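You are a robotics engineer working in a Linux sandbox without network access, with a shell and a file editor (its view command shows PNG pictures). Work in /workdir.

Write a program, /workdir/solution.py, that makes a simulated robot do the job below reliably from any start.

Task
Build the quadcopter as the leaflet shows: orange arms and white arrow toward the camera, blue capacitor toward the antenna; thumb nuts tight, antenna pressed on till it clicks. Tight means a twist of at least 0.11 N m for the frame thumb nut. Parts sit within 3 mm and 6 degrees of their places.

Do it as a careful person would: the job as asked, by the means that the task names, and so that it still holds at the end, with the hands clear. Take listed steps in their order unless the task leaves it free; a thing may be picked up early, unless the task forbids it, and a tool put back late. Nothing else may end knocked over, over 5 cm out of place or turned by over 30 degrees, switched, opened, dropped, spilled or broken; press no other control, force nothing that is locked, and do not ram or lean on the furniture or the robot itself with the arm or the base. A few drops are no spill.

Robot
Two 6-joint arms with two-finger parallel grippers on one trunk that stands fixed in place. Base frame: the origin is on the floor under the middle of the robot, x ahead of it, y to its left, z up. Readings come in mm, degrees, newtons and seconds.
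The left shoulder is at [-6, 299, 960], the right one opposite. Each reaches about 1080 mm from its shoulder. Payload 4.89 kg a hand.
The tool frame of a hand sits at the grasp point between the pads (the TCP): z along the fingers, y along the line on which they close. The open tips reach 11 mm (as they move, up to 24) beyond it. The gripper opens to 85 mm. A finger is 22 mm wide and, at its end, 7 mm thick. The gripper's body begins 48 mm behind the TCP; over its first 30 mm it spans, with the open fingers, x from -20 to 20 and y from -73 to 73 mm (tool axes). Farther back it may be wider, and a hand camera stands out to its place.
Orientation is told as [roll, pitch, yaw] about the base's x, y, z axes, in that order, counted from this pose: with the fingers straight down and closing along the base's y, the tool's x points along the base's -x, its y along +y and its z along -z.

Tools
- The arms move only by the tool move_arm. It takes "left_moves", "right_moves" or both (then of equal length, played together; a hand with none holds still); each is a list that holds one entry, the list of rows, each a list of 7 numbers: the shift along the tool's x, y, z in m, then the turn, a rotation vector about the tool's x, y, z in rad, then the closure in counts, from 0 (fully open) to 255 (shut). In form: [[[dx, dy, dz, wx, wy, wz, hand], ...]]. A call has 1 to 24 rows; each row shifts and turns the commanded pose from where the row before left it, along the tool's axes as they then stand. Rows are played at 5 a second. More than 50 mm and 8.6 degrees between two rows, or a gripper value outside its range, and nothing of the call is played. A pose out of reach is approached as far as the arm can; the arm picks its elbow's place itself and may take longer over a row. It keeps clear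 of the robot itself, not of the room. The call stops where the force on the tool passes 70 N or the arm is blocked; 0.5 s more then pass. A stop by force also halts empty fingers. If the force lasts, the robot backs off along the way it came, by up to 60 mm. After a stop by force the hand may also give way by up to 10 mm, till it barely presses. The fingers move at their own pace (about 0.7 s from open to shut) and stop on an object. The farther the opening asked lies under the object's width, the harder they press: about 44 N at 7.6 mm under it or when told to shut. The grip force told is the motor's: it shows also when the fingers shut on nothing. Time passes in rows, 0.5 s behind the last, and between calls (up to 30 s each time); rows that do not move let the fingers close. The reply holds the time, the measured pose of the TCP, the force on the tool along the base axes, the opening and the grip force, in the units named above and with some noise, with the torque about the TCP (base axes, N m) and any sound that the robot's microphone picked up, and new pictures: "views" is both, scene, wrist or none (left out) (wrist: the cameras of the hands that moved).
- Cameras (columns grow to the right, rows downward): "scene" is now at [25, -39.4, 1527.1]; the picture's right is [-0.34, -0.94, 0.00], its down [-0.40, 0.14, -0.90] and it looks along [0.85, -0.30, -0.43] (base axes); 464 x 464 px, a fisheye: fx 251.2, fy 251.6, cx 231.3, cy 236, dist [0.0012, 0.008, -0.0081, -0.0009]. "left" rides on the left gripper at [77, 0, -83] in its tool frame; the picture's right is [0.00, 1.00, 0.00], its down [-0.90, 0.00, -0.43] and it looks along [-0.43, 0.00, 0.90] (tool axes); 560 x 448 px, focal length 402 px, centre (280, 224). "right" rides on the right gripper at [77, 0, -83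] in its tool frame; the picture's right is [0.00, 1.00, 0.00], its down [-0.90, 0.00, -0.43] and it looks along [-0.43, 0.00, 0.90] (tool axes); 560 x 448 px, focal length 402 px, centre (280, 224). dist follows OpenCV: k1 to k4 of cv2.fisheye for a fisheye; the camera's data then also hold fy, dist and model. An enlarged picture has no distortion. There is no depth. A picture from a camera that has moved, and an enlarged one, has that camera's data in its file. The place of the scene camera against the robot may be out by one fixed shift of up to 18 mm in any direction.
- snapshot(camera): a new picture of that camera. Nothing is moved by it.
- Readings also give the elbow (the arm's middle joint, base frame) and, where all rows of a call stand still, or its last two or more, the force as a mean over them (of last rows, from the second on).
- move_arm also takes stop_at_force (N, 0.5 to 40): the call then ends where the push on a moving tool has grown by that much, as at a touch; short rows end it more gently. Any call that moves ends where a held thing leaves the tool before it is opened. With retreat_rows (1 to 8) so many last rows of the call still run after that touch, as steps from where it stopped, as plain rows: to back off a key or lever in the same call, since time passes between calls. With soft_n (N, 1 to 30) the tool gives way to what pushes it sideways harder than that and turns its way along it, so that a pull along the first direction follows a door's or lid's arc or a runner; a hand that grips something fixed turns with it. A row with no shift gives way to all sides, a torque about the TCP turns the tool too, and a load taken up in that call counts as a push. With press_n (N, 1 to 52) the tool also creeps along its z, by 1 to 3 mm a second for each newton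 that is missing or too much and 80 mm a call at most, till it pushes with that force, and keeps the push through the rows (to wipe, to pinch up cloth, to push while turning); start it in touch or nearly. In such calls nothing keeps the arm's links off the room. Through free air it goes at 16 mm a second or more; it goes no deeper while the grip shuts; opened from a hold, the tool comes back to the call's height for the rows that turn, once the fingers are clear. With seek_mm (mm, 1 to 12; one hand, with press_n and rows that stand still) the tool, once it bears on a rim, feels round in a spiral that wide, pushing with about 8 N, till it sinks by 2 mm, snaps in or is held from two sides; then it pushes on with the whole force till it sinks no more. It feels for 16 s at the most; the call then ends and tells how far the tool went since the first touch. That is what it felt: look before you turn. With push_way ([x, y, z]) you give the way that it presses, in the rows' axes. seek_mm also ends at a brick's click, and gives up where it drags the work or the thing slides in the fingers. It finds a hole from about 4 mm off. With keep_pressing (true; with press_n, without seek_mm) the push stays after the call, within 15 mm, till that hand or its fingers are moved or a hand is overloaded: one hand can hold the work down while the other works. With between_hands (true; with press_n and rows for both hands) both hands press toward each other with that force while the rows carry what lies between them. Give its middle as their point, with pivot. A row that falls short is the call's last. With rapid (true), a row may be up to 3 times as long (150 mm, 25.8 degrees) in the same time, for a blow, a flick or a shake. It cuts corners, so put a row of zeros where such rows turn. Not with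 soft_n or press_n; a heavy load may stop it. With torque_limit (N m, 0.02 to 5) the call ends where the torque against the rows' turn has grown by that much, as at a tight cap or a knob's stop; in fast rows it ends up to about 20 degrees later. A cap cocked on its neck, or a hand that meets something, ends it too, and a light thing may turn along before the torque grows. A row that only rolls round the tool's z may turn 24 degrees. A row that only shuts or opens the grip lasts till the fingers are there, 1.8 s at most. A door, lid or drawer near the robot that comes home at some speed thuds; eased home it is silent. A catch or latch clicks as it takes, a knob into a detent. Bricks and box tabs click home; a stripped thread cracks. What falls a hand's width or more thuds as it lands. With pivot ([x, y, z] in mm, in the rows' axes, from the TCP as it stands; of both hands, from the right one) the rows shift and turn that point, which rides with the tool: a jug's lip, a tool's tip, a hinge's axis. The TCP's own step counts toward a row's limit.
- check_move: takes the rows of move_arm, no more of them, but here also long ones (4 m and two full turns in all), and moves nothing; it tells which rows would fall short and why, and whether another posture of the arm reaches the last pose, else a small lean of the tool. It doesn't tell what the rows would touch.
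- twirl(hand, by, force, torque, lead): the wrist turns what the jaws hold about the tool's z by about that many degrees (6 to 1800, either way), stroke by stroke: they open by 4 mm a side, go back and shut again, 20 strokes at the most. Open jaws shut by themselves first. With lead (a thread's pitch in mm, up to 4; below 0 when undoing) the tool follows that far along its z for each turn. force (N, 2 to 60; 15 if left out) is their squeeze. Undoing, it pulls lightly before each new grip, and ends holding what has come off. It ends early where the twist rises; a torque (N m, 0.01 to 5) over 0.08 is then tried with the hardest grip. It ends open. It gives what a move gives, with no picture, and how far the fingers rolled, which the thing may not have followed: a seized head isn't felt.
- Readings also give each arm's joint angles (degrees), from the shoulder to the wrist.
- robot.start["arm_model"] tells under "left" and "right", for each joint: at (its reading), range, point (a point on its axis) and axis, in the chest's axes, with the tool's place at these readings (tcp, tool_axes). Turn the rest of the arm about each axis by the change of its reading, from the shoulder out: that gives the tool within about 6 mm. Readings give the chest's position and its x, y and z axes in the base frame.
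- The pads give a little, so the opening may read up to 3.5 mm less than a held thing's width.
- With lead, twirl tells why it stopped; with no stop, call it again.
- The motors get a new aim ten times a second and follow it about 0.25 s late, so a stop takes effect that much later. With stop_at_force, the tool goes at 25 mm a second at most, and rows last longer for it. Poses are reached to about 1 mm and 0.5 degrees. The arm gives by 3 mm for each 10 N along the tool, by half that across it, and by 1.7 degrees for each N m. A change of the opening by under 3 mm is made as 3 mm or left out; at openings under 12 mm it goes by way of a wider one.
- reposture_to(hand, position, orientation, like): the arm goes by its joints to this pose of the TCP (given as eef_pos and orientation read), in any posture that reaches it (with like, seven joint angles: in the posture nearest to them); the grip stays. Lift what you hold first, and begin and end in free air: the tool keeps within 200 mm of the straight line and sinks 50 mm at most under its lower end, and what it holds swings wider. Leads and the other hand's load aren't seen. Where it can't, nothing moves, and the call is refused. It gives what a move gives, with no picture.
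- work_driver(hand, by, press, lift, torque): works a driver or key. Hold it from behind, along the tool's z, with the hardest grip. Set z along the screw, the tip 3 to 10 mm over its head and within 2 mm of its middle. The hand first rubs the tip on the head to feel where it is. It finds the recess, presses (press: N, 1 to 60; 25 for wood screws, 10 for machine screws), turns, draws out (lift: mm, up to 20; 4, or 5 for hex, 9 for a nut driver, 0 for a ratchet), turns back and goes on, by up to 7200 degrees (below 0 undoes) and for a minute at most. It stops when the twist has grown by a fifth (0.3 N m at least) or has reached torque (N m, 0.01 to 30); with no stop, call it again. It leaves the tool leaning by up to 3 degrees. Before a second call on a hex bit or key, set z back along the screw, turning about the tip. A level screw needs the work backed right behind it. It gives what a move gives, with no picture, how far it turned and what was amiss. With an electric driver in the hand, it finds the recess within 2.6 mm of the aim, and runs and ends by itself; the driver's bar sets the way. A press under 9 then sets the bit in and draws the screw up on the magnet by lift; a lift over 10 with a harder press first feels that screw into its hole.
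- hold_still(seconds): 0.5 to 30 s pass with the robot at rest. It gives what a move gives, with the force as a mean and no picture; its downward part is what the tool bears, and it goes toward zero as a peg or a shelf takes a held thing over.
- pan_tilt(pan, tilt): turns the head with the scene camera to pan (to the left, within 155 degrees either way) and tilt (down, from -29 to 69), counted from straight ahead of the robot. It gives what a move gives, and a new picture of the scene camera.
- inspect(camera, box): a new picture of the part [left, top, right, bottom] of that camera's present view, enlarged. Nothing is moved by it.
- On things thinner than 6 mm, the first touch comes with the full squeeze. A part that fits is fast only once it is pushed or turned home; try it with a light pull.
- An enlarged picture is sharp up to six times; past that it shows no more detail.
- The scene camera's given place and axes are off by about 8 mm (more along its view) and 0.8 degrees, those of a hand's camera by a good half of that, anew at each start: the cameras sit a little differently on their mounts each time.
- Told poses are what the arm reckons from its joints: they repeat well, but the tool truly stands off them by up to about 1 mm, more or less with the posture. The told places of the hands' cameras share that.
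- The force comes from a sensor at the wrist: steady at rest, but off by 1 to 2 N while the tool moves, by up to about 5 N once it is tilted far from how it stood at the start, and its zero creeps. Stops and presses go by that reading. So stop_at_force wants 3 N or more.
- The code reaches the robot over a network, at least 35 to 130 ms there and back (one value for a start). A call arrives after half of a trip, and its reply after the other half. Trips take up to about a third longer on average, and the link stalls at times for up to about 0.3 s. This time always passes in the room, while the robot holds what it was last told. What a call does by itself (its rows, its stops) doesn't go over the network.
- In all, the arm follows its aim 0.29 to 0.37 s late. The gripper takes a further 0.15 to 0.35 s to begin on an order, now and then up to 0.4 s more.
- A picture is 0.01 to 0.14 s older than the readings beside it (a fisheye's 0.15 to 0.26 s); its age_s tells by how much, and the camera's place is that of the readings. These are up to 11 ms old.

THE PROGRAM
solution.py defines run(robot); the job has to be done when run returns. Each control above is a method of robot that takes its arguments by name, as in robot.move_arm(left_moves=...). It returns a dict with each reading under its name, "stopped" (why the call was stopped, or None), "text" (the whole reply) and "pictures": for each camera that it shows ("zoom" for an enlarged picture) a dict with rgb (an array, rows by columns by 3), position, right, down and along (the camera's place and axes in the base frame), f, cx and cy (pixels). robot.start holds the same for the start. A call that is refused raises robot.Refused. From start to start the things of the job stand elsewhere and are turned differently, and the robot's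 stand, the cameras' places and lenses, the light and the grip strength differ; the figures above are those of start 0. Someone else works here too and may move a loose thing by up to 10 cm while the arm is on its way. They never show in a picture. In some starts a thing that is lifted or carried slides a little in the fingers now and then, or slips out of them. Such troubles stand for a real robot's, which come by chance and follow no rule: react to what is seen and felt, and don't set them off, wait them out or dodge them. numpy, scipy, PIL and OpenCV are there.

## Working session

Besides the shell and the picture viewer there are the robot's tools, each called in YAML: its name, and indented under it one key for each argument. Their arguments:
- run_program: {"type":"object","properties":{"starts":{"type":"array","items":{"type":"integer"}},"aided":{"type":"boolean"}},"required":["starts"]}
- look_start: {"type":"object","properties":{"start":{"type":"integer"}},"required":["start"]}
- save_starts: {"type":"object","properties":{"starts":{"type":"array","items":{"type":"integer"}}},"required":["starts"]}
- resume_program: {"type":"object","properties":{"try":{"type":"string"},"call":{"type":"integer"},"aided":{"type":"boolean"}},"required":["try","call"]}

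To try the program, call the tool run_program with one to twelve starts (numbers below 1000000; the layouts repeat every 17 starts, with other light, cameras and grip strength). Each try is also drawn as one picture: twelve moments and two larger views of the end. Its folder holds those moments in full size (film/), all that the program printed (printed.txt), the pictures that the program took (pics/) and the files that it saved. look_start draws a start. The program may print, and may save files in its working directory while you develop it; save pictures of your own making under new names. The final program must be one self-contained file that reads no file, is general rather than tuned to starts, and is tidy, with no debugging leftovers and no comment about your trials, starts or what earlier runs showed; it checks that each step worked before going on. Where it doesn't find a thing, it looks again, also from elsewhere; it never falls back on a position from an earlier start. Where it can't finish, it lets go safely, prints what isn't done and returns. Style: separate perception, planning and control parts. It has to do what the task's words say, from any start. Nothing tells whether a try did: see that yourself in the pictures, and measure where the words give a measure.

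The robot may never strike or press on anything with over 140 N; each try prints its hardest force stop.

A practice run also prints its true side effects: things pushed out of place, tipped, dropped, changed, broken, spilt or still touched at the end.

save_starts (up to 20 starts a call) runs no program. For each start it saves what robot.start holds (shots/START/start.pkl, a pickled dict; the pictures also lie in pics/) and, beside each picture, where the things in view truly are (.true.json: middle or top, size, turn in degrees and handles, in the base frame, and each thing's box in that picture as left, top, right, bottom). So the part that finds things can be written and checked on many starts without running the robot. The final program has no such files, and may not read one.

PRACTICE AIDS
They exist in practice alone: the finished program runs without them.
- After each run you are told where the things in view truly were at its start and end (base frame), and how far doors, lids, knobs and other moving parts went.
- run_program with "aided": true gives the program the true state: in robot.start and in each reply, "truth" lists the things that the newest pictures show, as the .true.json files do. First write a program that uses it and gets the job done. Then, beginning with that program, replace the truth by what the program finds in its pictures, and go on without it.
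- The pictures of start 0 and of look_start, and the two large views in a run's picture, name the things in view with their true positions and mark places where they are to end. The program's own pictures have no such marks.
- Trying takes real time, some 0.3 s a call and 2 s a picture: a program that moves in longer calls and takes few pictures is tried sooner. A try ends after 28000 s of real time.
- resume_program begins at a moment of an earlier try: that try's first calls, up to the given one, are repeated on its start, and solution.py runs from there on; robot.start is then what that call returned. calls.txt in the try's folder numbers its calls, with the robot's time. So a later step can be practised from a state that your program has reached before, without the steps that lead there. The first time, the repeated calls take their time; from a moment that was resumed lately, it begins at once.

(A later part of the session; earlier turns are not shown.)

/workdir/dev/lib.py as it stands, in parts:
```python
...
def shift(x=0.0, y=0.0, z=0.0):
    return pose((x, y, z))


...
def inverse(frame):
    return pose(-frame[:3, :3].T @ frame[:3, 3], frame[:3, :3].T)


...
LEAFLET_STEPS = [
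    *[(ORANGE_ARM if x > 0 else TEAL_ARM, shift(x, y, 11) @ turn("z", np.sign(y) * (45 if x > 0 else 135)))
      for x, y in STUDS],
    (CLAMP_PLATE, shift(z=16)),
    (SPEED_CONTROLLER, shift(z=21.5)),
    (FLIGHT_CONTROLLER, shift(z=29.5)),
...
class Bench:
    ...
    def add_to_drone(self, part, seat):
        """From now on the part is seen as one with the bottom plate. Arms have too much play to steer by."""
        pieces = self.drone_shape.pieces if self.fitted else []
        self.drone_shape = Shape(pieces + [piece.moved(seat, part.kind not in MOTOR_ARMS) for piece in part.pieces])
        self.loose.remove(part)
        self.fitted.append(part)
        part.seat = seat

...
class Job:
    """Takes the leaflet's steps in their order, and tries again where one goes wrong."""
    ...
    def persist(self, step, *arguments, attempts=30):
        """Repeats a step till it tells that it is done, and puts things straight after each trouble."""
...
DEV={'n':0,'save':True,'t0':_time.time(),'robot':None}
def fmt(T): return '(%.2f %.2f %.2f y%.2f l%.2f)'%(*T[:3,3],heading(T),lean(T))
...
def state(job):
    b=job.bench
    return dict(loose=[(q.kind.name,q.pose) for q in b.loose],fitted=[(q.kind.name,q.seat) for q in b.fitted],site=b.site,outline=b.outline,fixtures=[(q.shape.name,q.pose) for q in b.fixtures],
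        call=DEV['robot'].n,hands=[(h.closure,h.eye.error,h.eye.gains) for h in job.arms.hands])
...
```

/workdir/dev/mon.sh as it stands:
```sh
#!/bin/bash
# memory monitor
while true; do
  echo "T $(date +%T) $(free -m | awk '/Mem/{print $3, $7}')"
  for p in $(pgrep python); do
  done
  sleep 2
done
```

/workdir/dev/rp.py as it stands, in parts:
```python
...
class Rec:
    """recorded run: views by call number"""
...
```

```bash
cd /workdir; cat build.py dev/nolimit.py dev/drops.py; cat > dev/t58.py <<'EOF'
from t28 import *
r=Rec(sys.argv[1],0); r.state('survey')
for p in r.b.loose: p.misses=5
orig=lib.Job.advance
job=r.job
import types
def dry2(job):
    b=job.bench; out=[]; job.scout.find=lambda kind:None
    def carry(t):
        if isinstance(t,Drag):
            print('DRAG',t.hand.side,t.part.kind.name,t.way.round(),'cost %.1f'%t.cost,fmt(t.tool),flush=True); t.part.pose=shift(*t.way)@t.part.pose; t.part.misses=0; return False
        t.part.pose=t.goal
        if t.final: b.add_to_drone(t.part,inverse(b.site)@t.goal)
        return t.final
    job.carry_out=carry; DEV['quiet']=True; DEV['limit']=0; DEV['troubles']=0
    job.persist(job.place_bottom_plate)
    for kind,seat in LEAFLET_STEPS: t0=time.time(); job.persist(job.advance,kind,seat); print(' done',kind.name,'%.0fs'%(time.time()-t0))
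dry2(job)
EOF
timeout 550 python3 dev/t58.py 029_start104
```

```text
import glob,sys,re
# build.py            -> dev/lib.py
# build.py dev [files] -> solution.py with dev lines and extra files ; build.py final -> clean solution.py
src=''.join(open(f).read() for f in sorted(glob.glob('/workdir/src/*.py')))
tools=open('/workdir/dev/devtools.py').read()
open('/workdir/dev/lib.py','w').write(src+tools)
if sys.argv[1:2]==['dev']:
    open('/workdir/solution.py','w').write(src+tools+''.join('\n\n'+open(f).read() for f in sys.argv[2:]))
if sys.argv[1:2]==['final']:
    open('/workdir/solution.py','w').write(''.join(l for l in src.splitlines(True) if not l.rstrip().endswith('#dev')))
DEV['limit']=12
DEV['p_drop']={'*':0.25,'standoff':0.55,'top plate':0.8,'thumb nut':0.55,'antenna':0.8,'nose camera':0.7,'flight controller':0.5,'speed controller':0.5}
DEV['t_drop']=16; DEV['limit']=8
DRAG right bottom plate [ -0. -15.   0.] cost 1.6 (848.75 -206.41 775.80 y180.00 l180.00)
DRAG left orange motor arm [ 0. 30.  0.] cost 5.4 (845.43 49.61 785.55 y180.00 l180.00)
 done orange motor arm 9s
DRAG left orange motor arm [ 12. -43.   0.] cost 5.7 (708.32 14.30 783.44 y150.00 l180.00)
 done orange motor arm 3s
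DRAG right teal motor arm [-29.  -8.   0.] cost 4.5 (791.11 49.33 786.46 y-150.00 l180.00)
 done teal motor arm 11s
DRAG left teal motor arm [-29.  -8.   0.] cost 6.2 (878.29 47.80 783.87 y180.00 l160.00)
 done teal motor arm 5s
DRAG right clamp plate [ 39. -23.   0.] cost 9.1 (906.32 -502.83 778.81 y180.00 l180.00)
 done clamp plate 5s
DRAG right speed controller [ -4. -14.   0.] cost 1.6 (832.11 -435.76 776.65 y150.00 l180.00)
 done speed controller 4s
DRAG right flight controller [-11. -11.   0.] cost 1.6 (895.09 -442.16 774.67 y120.00 l180.00)
 done flight controller 3s
DRAG left nose camera [11. 11.  0.] cost 3.6 (726.28 175.53 792.96 y180.00 l180.00)
 done nose camera 3s
DRAG right standoff [ -4. -14.   0.] cost 3.6 (821.08 -542.33 796.35 y150.00 l180.00)
 done standoff 26s
DRAG right standoff [ -4. -14.   0.] cost 3.7 (882.50 -569.50 796.34 y150.00 l180.00)
 done standoff 16s
DRAG right standoff [ 4. 14.  0.] cost 3.7 (736.30 -463.24 796.32 y180.00 l180.00)
 done standoff 10s
DRAG right standoff [-12.  43.   0.] cost 6.3 (904.16 -638.29 796.31 y150.00 l180.00)
 done standoff 4s
DRAG right top plate [23. 39.  0.] cost 5.8 (814.00 -635.96 781.81 y150.00 l180.00)
 done top plate 5s
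DRAG right thumb nut [  8. -13.   0.] cost 2.1 (725.00 -626.51 780.38 y150.00 l180.00)
 done thumb nut 8s
DRAG right thumb nut [  8. -13.   0.] cost 2.1 (720.75 -408.13 780.43 y150.00 l180.00)
 done thumb nut 6s
DRAG right thumb nut [ -0. -15.   0.] cost 2.3 (721.60 -500.67 780.29 y150.00 l180.00)
 done thumb nut 4s
DRAG right thumb nut [ -4. -14.   0.] cost 3.7 (984.10 -488.64 774.76 y150.00 l160.00)
 done thumb nut 3s
DRAG left antenna [ 0. 15.  0.] cost 7.9 (853.37 175.00 840.09 y180.00 l180.00)
 done antenna 5s
```

run_program:
  starts: [211,216,217,218]

```text
start 211: the program ran to its end; ended at 1722 s after 851 calls; force stops 0; side effects: none; picture: runs/032_start211/film.png
truly, at the start (base frame, mm): bottom plate middle [794.0, -189.0, 767.0], turned -152.0 degrees; orange motor arm middle [714.0, 91.0, 769.0], turned -87.0 degrees; standoff middle [736.0, -406.0, 758.0], turned -147.0 degrees; orange motor arm middle [814.0, 96.0, 769.0], turned -87.0 degrees; standoff middle [641.0, -598.0, 754.0], turned -178.0 degrees; teal motor arm middle [764.0, 93.0, 769.0], turned -87.0 degrees; standoff middle [804.0, -516.0, 758.0], turned 74.0 degrees; teal motor arm middle [864.0, 98.0, 769.0], turned -87.0 degrees; standoff middle [881.0, -567.0, 754.0], turned 178.0 degrees; clamp plate middle [641.0, -490.0, 760.0], turned -90.0 degrees; speed controller board middle [785.0, -387.0, 749.0], turned -90.0 degrees; flight controller board middle [843.0, -393.0, 748.0], turned -90.0 degrees; nose camera middle [726.0, 239.0, 757.0], turned -35.0 degrees; top plate middle [766.0, -588.0, 755.0], turned 0.0 degrees; frame thumb nut middle [715.0, -357.0, 750.0], turned -176.0 degrees; frame thumb nut middle [896.0, -425.0, 746.0],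 turned 57.0 degrees
truly, at the end (base frame, mm): bottom plate middle [742.0, -182.0, 767.0], turned -90.0 degrees; orange motor arm middle [797.0, -258.0, 765.0], turned -46.0 degrees; orange motor arm middle [686.0, -257.0, 765.0], turned -136.0 degrees; standoff middle [721.0, -222.0, 772.0], turned -74.0 degrees; teal motor arm middle [686.0, -123.0, 765.0], turned 136.0 degrees; standoff middle [763.0, -222.0, 772.0], turned 15.0 degrees; teal motor arm middle [797.0, -122.0, 765.0], turned 46.0 degrees; clamp plate middle [742.0, -190.0, 768.0], turned 90.0 degrees; nose camera middle [743.0, -256.0, 764.0], turned -90.0 degrees; top plate middle [742.0, -190.0, 788.0], turned 90.0 degrees; frame thumb nut middle [763.0, -158.0, 795.0], turned -79.0 degrees; frame thumb nut middle [721.0, -158.0, 795.0], turned 34.0 degrees; frame thumb nut middle [764.0, -222.0, 795.0], turned 163.0 degrees; tail antenna middle [742.0, -108.0, 791.0], turned -88.0 degrees; plate tray middle [764.0, -483.0, 748.0], turned -91.0 degrees
Trying again: the right arm did not get there (stopped in row 5 (right hand): the held thing left the tool; the commanded pose is now the measured one).
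Trying again: the teal motor arm does not look as it should.
Trying again: the right arm did not get there (stopped in row 7 (right hand): the held thing left the tool; the commanded pose is now the measured one).
The quadcopter is built.

start 216: the program ran to its end; ended at 1498 s after 758 calls; force stops 0; side effects: none; picture: runs/032_start216/film.png
truly, at the start (base frame, mm): bottom plate middle [757.0, -190.0, 767.0], turned 59.0 degrees; orange motor arm middle [690.0, 96.0, 769.0], turned -92.0 degrees; standoff middle [660.0, -400.0, 758.0], turned 85.0 degrees; orange motor arm middle [790.0, 91.0, 769.0], turned -92.0 degrees; standoff middle [893.0, -451.0, 754.0], turned 136.0 degrees; teal motor arm middle [740.0, 94.0, 769.0], turned -92.0 degrees; standoff middle [854.0, -440.0, 758.0], turned 141.0 degrees; teal motor arm middle [839.0, 89.0, 769.0], turned -92.0 degrees; standoff middle [643.0, -529.0, 754.0], turned 129.0 degrees; clamp plate middle [665.0, -622.0, 762.0], turned -61.0 degrees; speed controller board middle [759.0, -407.0, 749.0], turned -54.0 degrees; flight controller board middle [843.0, -393.0, 748.0], turned -90.0 degrees; nose camera middle [755.0, 211.0, 757.0], turned -34.0 degrees; top plate middle [766.0, -588.0, 755.0], turned 0.0 degrees; frame thumb nut middle [691.0, -375.0, 750.0], turned -90.0 degrees; frame thumb nut middle [694.0, -469.0, 750.0], turned -165.0 degrees
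truly, at the end (base frame, mm): bottom plate middle [743.0, -198.0, 767.0], turned 87.0 degrees; orange motor arm middle [689.0, -122.0, 765.0], turned 134.0 degrees; orange motor arm middle [800.0, -124.0, 765.0], turned 45.0 degrees; teal motor arm middle [797.0, -259.0, 765.0], turned -46.0 degrees; standoff middle [720.0, -221.0, 772.0], turned 179.0 degrees; teal motor arm middle [685.0, -255.0, 765.0], turned -137.0 degrees; clamp plate middle [743.0, -190.0, 768.0], turned 88.0 degrees; nose camera middle [746.0, -125.0, 764.0], turned 87.0 degrees; top plate middle [743.0, -191.0, 788.0], turned 87.0 degrees; frame thumb nut middle [721.0, -221.0, 795.0], turned 95.0 degrees; frame thumb nut middle [763.0, -223.0, 795.0], turned 110.0 degrees; tail antenna middle [739.0, -272.0, 791.0], turned -129.0 degrees; plate tray middle [762.0, -484.0, 748.0], turned -90.0 degrees
Trying again: the right arm did not get there (stopped in row 6 (right hand): the held thing left the tool; the commanded pose is now the measured one).
The quadcopter is built.

start 217: the program ran to its end; ended at 1541 s after 743 calls; force stops 0; side effects: none; picture: runs/032_start217/film.png
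truly, at the start (base frame, mm): bottom plate middle [860.0, -306.0, 767.0], turned 56.0 degrees; orange motor arm middle [743.0, -3.0, 769.0], turned -90.0 degrees; standoff middle [784.0, -470.0, 758.0], turned -145.0 degrees; orange motor arm middle [843.0, -3.0, 769.0], turned -90.0 degrees; standoff middle [829.0, -619.0, 758.0], turned 168.0 degrees; teal motor arm middle [793.0, -3.0, 769.0], turned -90.0 degrees; standoff middle [723.0, -643.0, 758.0], turned -6.0 degrees; teal motor arm middle [893.0, -3.0, 769.0], turned -90.0 degrees; standoff middle [796.0, -558.0, 758.0], turned -145.0 degrees; clamp plate middle [802.0, -713.0, 767.0], turned 79.0 degrees; speed controller board middle [859.0, -488.0, 749.0], turned -93.0 degrees; flight controller board middle [917.0, -498.0, 748.0], turned -93.0 degrees; nose camera middle [735.0, 148.0, 757.0], turned -62.0 degrees; top plate middle [829.0, -688.0, 755.0], turned -3.0 degrees; frame thumb nut middle [745.0, -472.0, 750.0], turned -173.0 degrees; frame thumb nut middle [903.0, -553.0, 750.0], turned -96.0 degrees
truly, at the end (base frame, mm): bottom plate middle [791.0, -308.0, 767.0], turned 90.0 degrees; orange motor arm middle [735.0, -233.0, 765.0], turned 135.0 degrees; orange motor arm middle [847.0, -233.0, 765.0], turned 45.0 degrees; teal motor arm middle [846.0, -367.0, 765.0], turned -46.0 degrees; teal motor arm middle [735.0, -367.0, 765.0], turned -135.0 degrees; standoff middle [770.0, -331.0, 772.0], turned -57.0 degrees; clamp plate middle [791.0, -300.0, 768.0], turned 89.0 degrees; nose camera middle [791.0, -234.0, 764.0], turned 89.0 degrees; top plate middle [791.0, -300.0, 788.0], turned -91.0 degrees; frame thumb nut middle [812.0, -332.0, 795.0], turned -170.0 degrees;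 frame thumb nut middle [770.0, -332.0, 795.0], turned -144.0 degrees; tail antenna middle [791.0, -382.0, 791.0], turned -116.0 degrees; plate tray middle [830.0, -585.0, 748.0], turned -93.0 degrees
Trying again: the fingers did not close on the thumb nut.
The quadcopter is built.

start 218: the program ran to its end; ended at 1570 s after 775 calls; force stops 0; side effects: none; picture: runs/032_start218/film.png
truly, at the start (base frame, mm): bottom plate middle [834.0, -188.0, 767.0], turned -106.0 degrees; orange motor arm middle [728.0, 98.0, 769.0], turned -91.0 degrees; standoff middle [792.0, -366.0, 758.0], turned -91.0 degrees; orange motor arm middle [828.0, 97.0, 769.0], turned -91.0 degrees; standoff middle [969.0, -433.0, 754.0], turned 69.0 degrees; teal motor arm middle [778.0, 98.0, 769.0], turned -91.0 degrees; standoff middle [977.0, -466.0, 754.0], turned 94.0 degrees; teal motor arm middle [878.0, 96.0, 769.0], turned -91.0 degrees; standoff middle [720.0, -464.0, 758.0], turned -15.0 degrees; clamp plate middle [852.0, -612.0, 767.0], turned 100.0 degrees; speed controller board middle [842.0, -379.0, 749.0], turned -91.0 degrees; flight controller board middle [900.0, -386.0, 748.0], turned -91.0 degrees; nose camera middle [756.0, 224.0, 757.0], turned -91.0 degrees; top plate middle [820.0, -580.0, 755.0], turned -1.0 degrees; frame thumb nut middle [741.0, -353.0, 750.0], turned 67.0 degrees; frame thumb nut middle [720.0, -425.0, 750.0], turned 1.0 degrees
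truly, at the end (base frame, mm): bottom plate middle [792.0, -185.0, 767.0], turned -91.0 degrees; orange motor arm middle [848.0, -259.0, 765.0], turned -44.0 degrees; standoff middle [771.0, -225.0, 772.0], turned 44.0 degrees; orange motor arm middle [735.0, -258.0, 765.0], turned -136.0 degrees; teal motor arm middle [736.0, -125.0, 765.0], turned 135.0 degrees; teal motor arm middle [847.0, -125.0, 765.0], turned 46.0 degrees; clamp plate middle [792.0, -193.0, 768.0], turned -91.0 degrees; speed controller board middle [792.0, -185.0, 766.0], turned -91.0 degrees; top plate middle [792.0, -193.0, 788.0], turned 89.0 degrees; frame thumb nut middle [771.0, -224.0, 795.0], turned 139.0 degrees; frame thumb nut middle [813.0, -161.0, 795.0], turned -20.0 degrees; frame thumb nut middle [771.0, -160.0, 795.0], turned -15.0 degrees; tail antenna middle [793.0, -111.0, 791.0], turned -122.0 degrees; plate tray middle [816.0, -477.0, 748.0], turned -91.0 degrees
The quadcopter is built.
```

```bash
cd /workdir; awk '{if($2>h[$1])h[$1]=$2}END{for(p in h)print p,h[p]}' /tmp/mon.txt | sort -k2 -n | tail -12; pkill -f mon.sh; ls; wc -l src/*.py
```

```text
1239 15
1251 15
1261 15
1249 16
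438 40
1246 435
1253 531
1258 534
1264 538
build.py
dev
pics
runs
shots
show_truth.py
solution.py
src
src_024
src_025
src_028
src_031
start0
   128 src/a_geometry.py
   267 src/b_shapes.py
   230 src/bb_kinds.py
   291 src/c_vision.py
   186 src/cc_finding.py
   128 src/cd_searching.py
    61 src/ce_fixtures.py
   358 src/d_bench.py
    76 src/e_kinematics.py
   404 src/f_planning.py
   196 src/g_control.py
   130 src/h_looking.py
   225 src/i_handling.py
   146 src/j_job.py
  2826 total
```

```bash
cd /workdir; python3 build.py final; wc solution.py; awk 'length>120' solution.py | wc -l; grep -n -i -E "DEV|debug|open\(|pickle|start [0-9]|trial|imwrite|\.save" solution.py | head; sed -n 1,420p solution.py
```

```text
  2771  16556 140867 solution.py
0
1205:        trials = frames[:, None] @ steps.reshape(-1, 16, 4, 4)
1206:        results = scores(trials.reshape(-1, 4, 4)).reshape(-1, 16)
1207:        frames, values = trials[np.arange(len(frames)), results.argmax(1)], results.max(1)
"""Builds the quadcopter of the leaflet with a two-armed robot.

The right hand does all the fitting; the left hand passes over the parts that the right cannot reach.
Lengths are in mm, angles in degrees, poses are 4 x 4 matrices in the robot's base frame.

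Geometry, shapes, the kit: models of the parts, with their grips and their places in the leaflet's steps.
Perception: finds the parts by their colours and measures them by their edges, in the hand cameras' pictures.
Planning: chooses the next move from how things now lie, and a clear way for the hand.
Control: moves the hands, and picks up, sets down and fits the parts by sight and by feel.
The job: takes the steps in their order, checks each, and looks and tries again where one goes wrong.
"""
import itertools
from collections import Counter
from dataclasses import dataclass, field, replace
from functools import cached_property, lru_cache

import cv2
import numpy as np
from scipy import ndimage
from scipy.linalg import block_diag
from scipy.spatial import ConvexHull
from scipy.spatial.transform import Rotation


class Trouble(Exception):
    """A step did not go as planned; it may be tried again."""


class Impasse(Exception):
    """The job cannot be taken any further."""


# ======================================================================================================
# Geometry
# ======================================================================================================

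UP = np.array([0.0, 0.0, 1.0])
FINGERS_DOWN = np.diag([-1.0, 1.0, -1.0, 1.0])


def pose(position=(0, 0, 0), rotation=None):
    result = np.eye(4)
    result[:3, 3] = position
    if rotation is not None:
        result[:3, :3] = rotation
    return result


def shift(x=0.0, y=0.0, z=0.0):
    return pose((x, y, z))


def raised(frame, height):
    return shift(z=height) @ frame


def turn(axis, degrees):
    """A turn about the axis named 'x', 'y' or 'z'."""
    i, j = {"x": (1, 2), "y": (2, 0), "z": (0, 1)}[axis]
    cos, sin = np.cos(np.radians(degrees)), np.sin(np.radians(degrees))
    result = np.eye(4)
    result[i, i], result[i, j], result[j, i], result[j, j] = cos, -sin, sin, cos
    return result


def spun(frame, point, degrees):
    """The frame, turned about the upright line through one of its points."""
    pivot = shift(*place(frame, point))
    return pivot @ turn("z", degrees) @ inverse(pivot) @ frame


def from_vector(radians):
    return Rotation.from_rotvec(radians).as_matrix()


def to_vector(rotation):
    return Rotation.from_matrix(rotation[:3, :3]).as_rotvec()


def inverse(frame):
    return pose(-frame[:3, :3].T @ frame[:3, 3], frame[:3, :3].T)


def place(frame, points):
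    """Points given in a frame, expressed in that frame's parent."""
    return np.asarray(points, float) @ frame[:3, :3].T + frame[:3, 3]


def place_all(frames, points):
    return points @ frames[:, :3, :3].transpose(0, 2, 1) + frames[:, None, :3, 3]


def unit(vectors):
    return vectors / np.maximum(np.linalg.norm(vectors, axis=-1, keepdims=True), 1e-12)


def heading(frame):
    return np.degrees(np.arctan2(frame[..., 1, 0], frame[..., 0, 0]))


def lean(frame):
    """The angle between the frame's z axis and straight up."""
    return np.degrees(np.arccos(np.clip(frame[2, 2], -1, 1)))


def distance(a, b):
    return float(np.linalg.norm(a[:3, 3] - b[:3, 3]))


def angle_between(a, b):
    return float(np.degrees(np.linalg.norm(to_vector(a[:3, :3].T @ b[:3, :3]))))


def blend(a, b, share):
    """The pose that lies this share of the way from a to b."""
    rotation = a[:3, :3] @ from_vector(share * to_vector(a[:3, :3].T @ b[:3, :3]))
    return pose(a[:3, 3] + share * (b[:3, 3] - a[:3, 3]), rotation)


def aligning(source, target):
    """The smallest rotation that takes one direction to another."""
    axis = np.cross(source, target)
    return from_vector(unit(axis) * np.arctan2(np.linalg.norm(axis), source @ target))


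def levelled(frame):
    """The frame, tipped by the least that sets its z axis straight up."""
    return pose(frame[:3, 3], aligning(frame[:3, 2], UP) @ frame[:3, :3])


# ======================================================================================================
# Shapes: every thing is a set of convex, coloured pieces
# ======================================================================================================

TABLE_Z = 740.0
TRAY_FLOOR = 4.0
CORNERS = [(1, 1), (1, -1), (-1, -1), (-1, 1)]
STUDS = [(32.0 * a, 21.0 * b) for a, b in CORNERS]
STACK_PINS = [(15.25 * a, 15.25 * b) for a, b in CORNERS]
CAMERA_PINS = [(62.0, 11.5), (62.0, -11.5)]
SOCKET = (-82.0, 0.0)
MOTOR = (105.0, 0.0)
STUD_TOP = 55.0
PEG_SPACING = 15.0


class Piece:
    """A convex solid of one colour. Holes are convex outlines that run through it along z."""

    def __init__(self, vertices, colour, holes=(), traced=True):
        self.vertices = np.asarray(vertices, float)
        self.colour = colour
        self.holes = [np.asarray(hole, float) for hole in holes]
        self.traced = traced and colour != "metal"
        hull = ConvexHull(self.vertices)
        self.triangles = self.vertices[hull.simplices]
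        self.planes = np.unique(hull.equations.round(5), axis=0)
        self.hole_planes = [ConvexHull(hole).equations for hole in self.holes]
        self.low, self.high = self.vertices.min(0), self.vertices.max(0)
        self.centre = (self.low + self.high) / 2
        self.radius = np.linalg.norm(self.vertices - self.centre, axis=1).max()

    def moved(self, frame, traced=True):
        """The piece at another pose, which has to be upright if the piece has holes."""
        holes = [place(frame, at_height(hole, 0))[:, :2] for hole in self.holes]
        return Piece(place(frame, self.vertices), self.colour, holes, self.traced and traced)

    def entry(self, origin, rays):
        """How far along each unit ray the piece is met; infinite where it is missed."""
        result = np.full(len(rays), np.inf)
        offset = self.centre - origin
        near = np.flatnonzero((rays @ offset) ** 2 >= offset @ offset - self.radius ** 2)
        if not len(near):
            return result
        rays = rays[near]
        slope = rays @ self.planes[:, :3].T
        slope[np.abs(slope) < 1e-9] = 1e-9
        reach = -(self.planes[:, :3] @ origin + self.planes[:, 3]) / slope
        enters = np.where(slope < 0, reach, -np.inf).max(1)
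        hit = (enters < np.where(slope > 0, reach, np.inf).min(1)) & (enters > 0)
        for planes in self.hole_planes:
            through = hit.copy()
            for z in (self.low[2], self.high[2]):
                spot = origin[:2] + rays[:, :2] * ((z - origin[2]) / (rays[:, 2:] + 1e-12))
                through &= (spot @ planes[:, :2].T + planes[:, 2]).max(1) < 0
            hit &= ~through
        result[near[hit]] = enters[hit]
        return result

    def surface(self, spacing):
        """Points spread over the piece's faces."""
        points = [self.vertices]
        for a, b, c in self.triangles:
            steps = int(max(np.linalg.norm(b - a), np.linalg.norm(c - a), np.linalg.norm(c - b)) / spacing) + 1
            u, v = np.mgrid[:steps + 1, :steps + 1].reshape(2, -1) / steps
            inside = u + v <= 1 + 1e-9
            points.append(a + u[inside, None] * (b - a) + v[inside, None] * (c - a))
        return thinned(np.vstack(points), spacing * 0.7)


def thinned(points, spacing):
    cells = (points / spacing).round().astype(np.int64) @ (1, 1 << 20, 1 << 40)
    return points[np.unique(cells, return_index=True)[1]]


def circle(diameter, at=(0, 0), sides=20, start=0.0):
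    angles = np.radians(start + np.arange(sides) * 360 / sides)
    return np.asarray(at) + diameter / 2 * np.c_[np.cos(angles), np.sin(angles)]


def rectangle(x0, x1, y0, y1):
    return np.array([(x0, y0), (x1, y0), (x1, y1), (x0, y1)], float)


def mirrored(upper_half):
    """A counter-clockwise outline from its corners with y > 0, listed from front to back."""
    upper_half = np.asarray(upper_half, float)
    return np.vstack([upper_half, upper_half[::-1] * (1, -1)])


def rounded(outline, cut):
    """The outline with each corner bent round, from that far before it to that far behind it."""
    points = []
    cuts = np.broadcast_to(cut, len(outline))
    for before, corner, after, size in zip(np.roll(outline, 1, 0), outline, np.roll(outline, -1, 0), cuts):
        a, b = corner + size * unit(before - corner), corner + size * unit(after - corner)
        points += [(1 - t) ** 2 * a + 2 * t * (1 - t) * corner + t ** 2 * b for t in (0, 1 / 3, 2 / 3, 1)]
    return np.array(points)


def at_height(outline, z):
    return np.c_[outline, np.full(len(outline), float(z))]


def slab(outline, z0, z1, colour, holes=(), traced=True):
    return Piece(np.vstack([at_height(outline, z0), at_height(outline, z1)]), colour, holes, traced)


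def box(x0, x1, y0, y1, z0, z1, colour, traced=True):
    return slab(rectangle(x0, x1, min(y0, y1), max(y0, y1)), z0, z1, colour, traced=traced)


def turned(profile, colour, at=(0, 0), traced=True):
    """A round piece from its (diameter, height) pairs."""
    return Piece(np.vstack([at_height(circle(d, at), z) for d, z in profile]), colour, traced=traced)


def bore(diameter, z, at=(0, 0)):
    """The dark mouth of a deep hole in a face at height z."""
    return turned([(diameter, z - 0.02), (diameter, z + 0.02)], "bore", at)


def arrow(tail, neck, tip, shaft, head, z, colour):
    return [box(tail, neck, -shaft / 2, shaft / 2, z, z + 0.15, colour),
            slab(np.array([(neck, -head / 2), (tip, 0), (neck, head / 2)]), z, z + 0.15, colour)]


def bottom_plate_pieces():
    outline = rounded(mirrored([(78, 17.95), (40, 28.9), (-40, 28.9), (-92.9, 9.95)]), 6.9)
    windows = [rounded(rectangle(-8.1, 8.1, -9.1, 9.1), 4.2), rounded(rectangle(-68.1, -49.9, -5.1, 5.1), 4.2)]
    pieces = [slab(outline, 8.8, 10.8, "black", windows)] + arrow(49, 56, 63.1, 3.4, 9.9, 11.1, "orange")
    for x, y in STUDS:
        peg = (x - np.sign(x) * PEG_SPACING / 2 ** 0.5, y - np.sign(y) * PEG_SPACING / 2 ** 0.5)
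        pieces += [turned([(14, 0), (14, 8.8)], "black", (x, y), traced=False),
                   turned([(4, 11), (4, 43.2)], "metal", (x, y)),
                   turned([(4.06, 43.2), (4.06, STUD_TOP - 1.2), (1.9, STUD_TOP)], "steel", (x, y)),
                   turned([(4, 11), (4, 14.3), (2, 15.6)], "metal", peg)]
    pieces += [turned([(3.6, 11), (3.6, 21.5), (1.6, 23)], "metal", at) for at in CAMERA_PINS]
    return pieces + [turned([(14, 0), (14, 8.8)], "black", (-80, 0), traced=False),
                     slab(circle(11, SOCKET, 6, 30), 11.1, 14.8, "gold"),
                     turned([(6, 14.8), (6, 21.8), (4.6, 22.8)], "gold", SOCKET)]


def motor_arm_pieces(colour):
    root = rounded(mirrored([(34.1, 5.45), (10, 6.35), (-20.35, 6.35)]), [0.1, 5, 4.4, 4.4, 5, 0.1])
    sleeve = [at_height(rectangle(34.1, 61.9, -6.15, 6.15), z) for z in (0.25, 6.95)]
    return [slab(root, 0.25, 4.75, "black", [circle(4.55), circle(4.55, (-PEG_SPACING, 0))]),
            box(20, 34.1, -3.3, 3.3, 4.75, 7, "black"),
            Piece(np.vstack(sleeve + [at_height(rectangle(34.7, 61.3, -5.55, 5.55), 7.7)]), colour),
            slab(rectangle(61.9, 80.9, -5.65, 5.65), 0.25, 4.75, "black"), box(61.9, 92, -3.3, 3.3, 4.75, 7, "black"),
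            slab(np.vstack([[(80.9, 5.65), (80.9, -5.65)], circle(28.7, MOTOR)]), 0.25, 4.75, "black"),
            turned([(18, -11), (27.5, -1), (27.5, 0.25)], colour, MOTOR, traced=False),
            turned([(27.8, 4.75), (27.8, 20.4), (26, 21.1)], "black", MOTOR),
            turned([(25, 21.1), (24, 21.6)], "metal", MOTOR), turned([(5, 21.6), (5, 38)], "metal", MOTOR)]


def clamp_plate_pieces():
    holes = [circle(4.45, at) for at in STUDS] + [circle(16.2)]
    pieces = [slab(rounded(rectangle(-40.9, 40.9, -28.9, 28.9), 8.8), 0.2, 2.3, "black", holes)]
    for at in STACK_PINS:
        pieces += [slab(circle(5.9, at, 6), 2.5, 5.5, "steel"),
                   turned([(3, 5.5), (3, 22.5), (1.4, 24)], "metal", at)]
    return pieces


def grommets(colour):
    pieces = []
    for at in STACK_PINS:
        pieces += [turned([(6.5, 0), (7.25, 1.2), (7.25, 3.2)], colour, at, traced=False),
                   turned([(7.25, 4.9), (7.25, 6.9), (6.5, 8)], colour, at), bore(3.8, 8, at)]
    return pieces


def speed_controller_pieces():
    can = turned([(8.7, 0), (9.7, 0.6), (9.7, 14.7), (8.7, 15.3)], "blue")
    return grommets("purple") + [
        slab(rounded(rectangle(-20.9, 20.9, -20.9, 20.9), 3.8), 3.3, 4.9, "green"),
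        box(-10.4, 10.4, -16.9, 16.9, 4.9, 7.9, "red"), box(-11, 11, -17, 17, 0.2, 3.3, "black", traced=False),
        box(-11.5, 11.5, 17.5, 20.9, 4.9, 5, "metal"), box(-11.5, 11.5, -20.9, -17.5, 4.9, 5, "metal"),
        box(-23, -19, -2.5, 2.5, 4.9, 6, "metal"), can.moved(shift(-38.2, 0, 5.1) @ turn("y", 90))]


def flight_controller_pieces():
    return grommets("yellow") + arrow(2, 10, 18, 3.9, 11.2, 4.95, "white") + [
        slab(rounded(rectangle(-19.45, 19.45, -19.45, 19.45), 4), 3.3, 4.95, "blue"),
        box(-10, 0, -5, 5, 4.95, 6, "black"), box(-17, -11.8, -8.2, 8.2, 4.95, 5.5, "metal"),
        box(-6, 6, 14, 18.9, 4.95, 7.85, "white"), box(-4.4, 4.4, -19.3, -12.3, 4.95, 8, "metal"),
        box(-11, 11, -15, 15, 0.2, 3.3, "black", traced=False)]


def nose_camera_pieces():
    lens = turned([(13.5, -1), (16, 4), (16, 8.6), (12, 11.3)], "black")
    pieces = [box(-9.9, 7.6, -16, 16, 0, 4.8, "crimson"), box(-8.9, 4.8, -9.4, 9.4, 4.8, 24.6, "black"),
              lens.moved(shift(6, 0, 16.3) @ turn("y", 75))]
    for side in (1, -1):
        pieces += [slab(rounded(rectangle(-10, 6.9, *sorted((9.4 * side, 16 * side))), 1.2), 4.8, 24, "crimson"),
                   bore(4.3, 24, (0, 11.6 * side))]
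    return pieces


def standoff_pieces():
    return [turned([(10.2, 0), (11, 0.5), (11, 27.5), (10.2, 28)], "red")]


def top_plate_pieces():
    outline = rounded(mirrored([(67.9, 16.9), (40, 28.9), (-40, 28.9), (-67.9, 16.9)]), 6.8)
    holes = [circle(4.45, at) for at in STUDS]
    holes += [rounded(rectangle(-10.9, 10.9, y - 1.6, y + 1.6), 1.2) for y in (22.5, -22.5)]
    holes += [rounded(rectangle(x - 4.55, x + 4.55, -8.05, 8.05), 3.2) for x in (56.4, -56.4)]
    return [slab(outline, 0.2, 2.3, "black", holes), box(-45.8, 45.8, -9.9, 9.9, 2.5, 3.75, "grey")]


def nut_pieces():
    return [turned([(13, 0), (13, 2.8)], "gold"), turned([(17.9, 2.8), (17.9, 11.9)], "gold"),
            bore(4.15, 11.9), bore(4.15, 0)]


def antenna_pieces():
    return [turned([(12.5, 0), (12.5, 10.7)], "gold"), turned([(12, 10.7), (12, 18), (6, 20)], "black"),
            turned([(5.1, 20), (5.1, 53)], "black"),
            turned([(6.3, 53), (17.7, 57.4), (17.7, 69.9), (14.6, 72)], "red")]


def tray_pieces(length, ribs, pegs=()):
    """A tray whose x axis points away from the robot, with its label at the near side."""
    a, b, rim = 112, length / 2, 10.5
    pieces = [slab(rounded(rectangle(-a, a, -b, b), 8), 0, TRAY_FLOOR, "tray"),
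              box(-104, -94, -46, 46, TRAY_FLOOR, TRAY_FLOOR + 0.2, "metal")]
    pieces += [box(4 - a, a - 4, side * (b - 3.5), side * b, TRAY_FLOOR, rim, "tray") for side in (1, -1)]
    pieces += [box(x, x + 3.5, 4 - b, b - 4, TRAY_FLOOR, rim, "tray") for x in (-a, a - 3.5)]
    pieces += [box(x - p, x + p, y - q, y + q, TRAY_FLOOR, top, "tray") for x, y, p, q, top in ribs]
    return pieces + [turned([(4, TRAY_FLOOR), (4, 16)], "tray", at) for at in pegs]


def leaflet_pieces():
    """The standing leaflet, with its origin in the middle of its lower front edge."""
    return [Piece([(x, y, z) for y in (210, -210) for x, z in ((0, 0), (120, 265), (193, 0))], "white")]


FINGER_WIDTH = 22.0
FULLY_OPEN = 85.2


def fingertip(opening):
    """How far the fingers' ends lie beyond the TCP."""
    return float(np.interp(opening, [0, 11, 18.5, 32.5, 45, 58.5, 72.5, 85.2],
                           [24.3, 24.6, 24.5, 23.6, 21.9, 19.6, 15.7, 11.1]))


def hand_pieces(opening, closing_to=None):
    """The gripper in its tool frame: two pads, their links, and the housings of the drive and the camera.
    With closing_to, the pads fill the room that they sweep."""
    half, edge = opening / 2, FINGER_WIDTH / 2
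    closing_to = opening if closing_to is None else closing_to
    pads, links = [], []
    for side in (1, -1):
        def level(x, inner, outer, z):
            return [(a * x, side * y, z) for a in (1, -1) for y in (inner, outer)]
        tip, root = fingertip(closing_to), fingertip(opening) - 37
        pads.append(Piece(level(edge, closing_to / 2, half + 7, tip) + level(edge, closing_to / 2, half + 14, root),
                          "hand"))
        links.append(Piece(level(14, half + 2, half + 17, root) + level(20, half + 2, half + 31, root - 22)
                           + level(20, 5, half / 2 + 52, -78), "hand"))
    return pads + links + [box(-38, 38, -44, 44, -150, -62, "hand"), box(38, 105, -28, 28, -125, -62, "hand"),
                           turned([(125, -300), (125, -140)], "hand")]


class Shape:
    """Pieces that belong together."""

    def __init__(self, pieces):
        self.pieces = pieces
        self.vertices = np.vstack([piece.vertices for piece in pieces])
        self.low, self.high = self.vertices.min(0), self.vertices.max(0)
        self.centre = (self.low + self.high) / 2
        self.radius = np.linalg.norm(self.vertices - self.centre, axis=1).max()

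    @cached_property
    def skin(self):
        return thinned(np.vstack([piece.surface(1.2) for piece in self.pieces]), 0.8)

    @cached_property
    def rough_skin(self):
        return thinned(self.skin, 4.0)


@dataclass(eq=False)
class Body:
    """A shape at a pose."""
    shape: Shape
```

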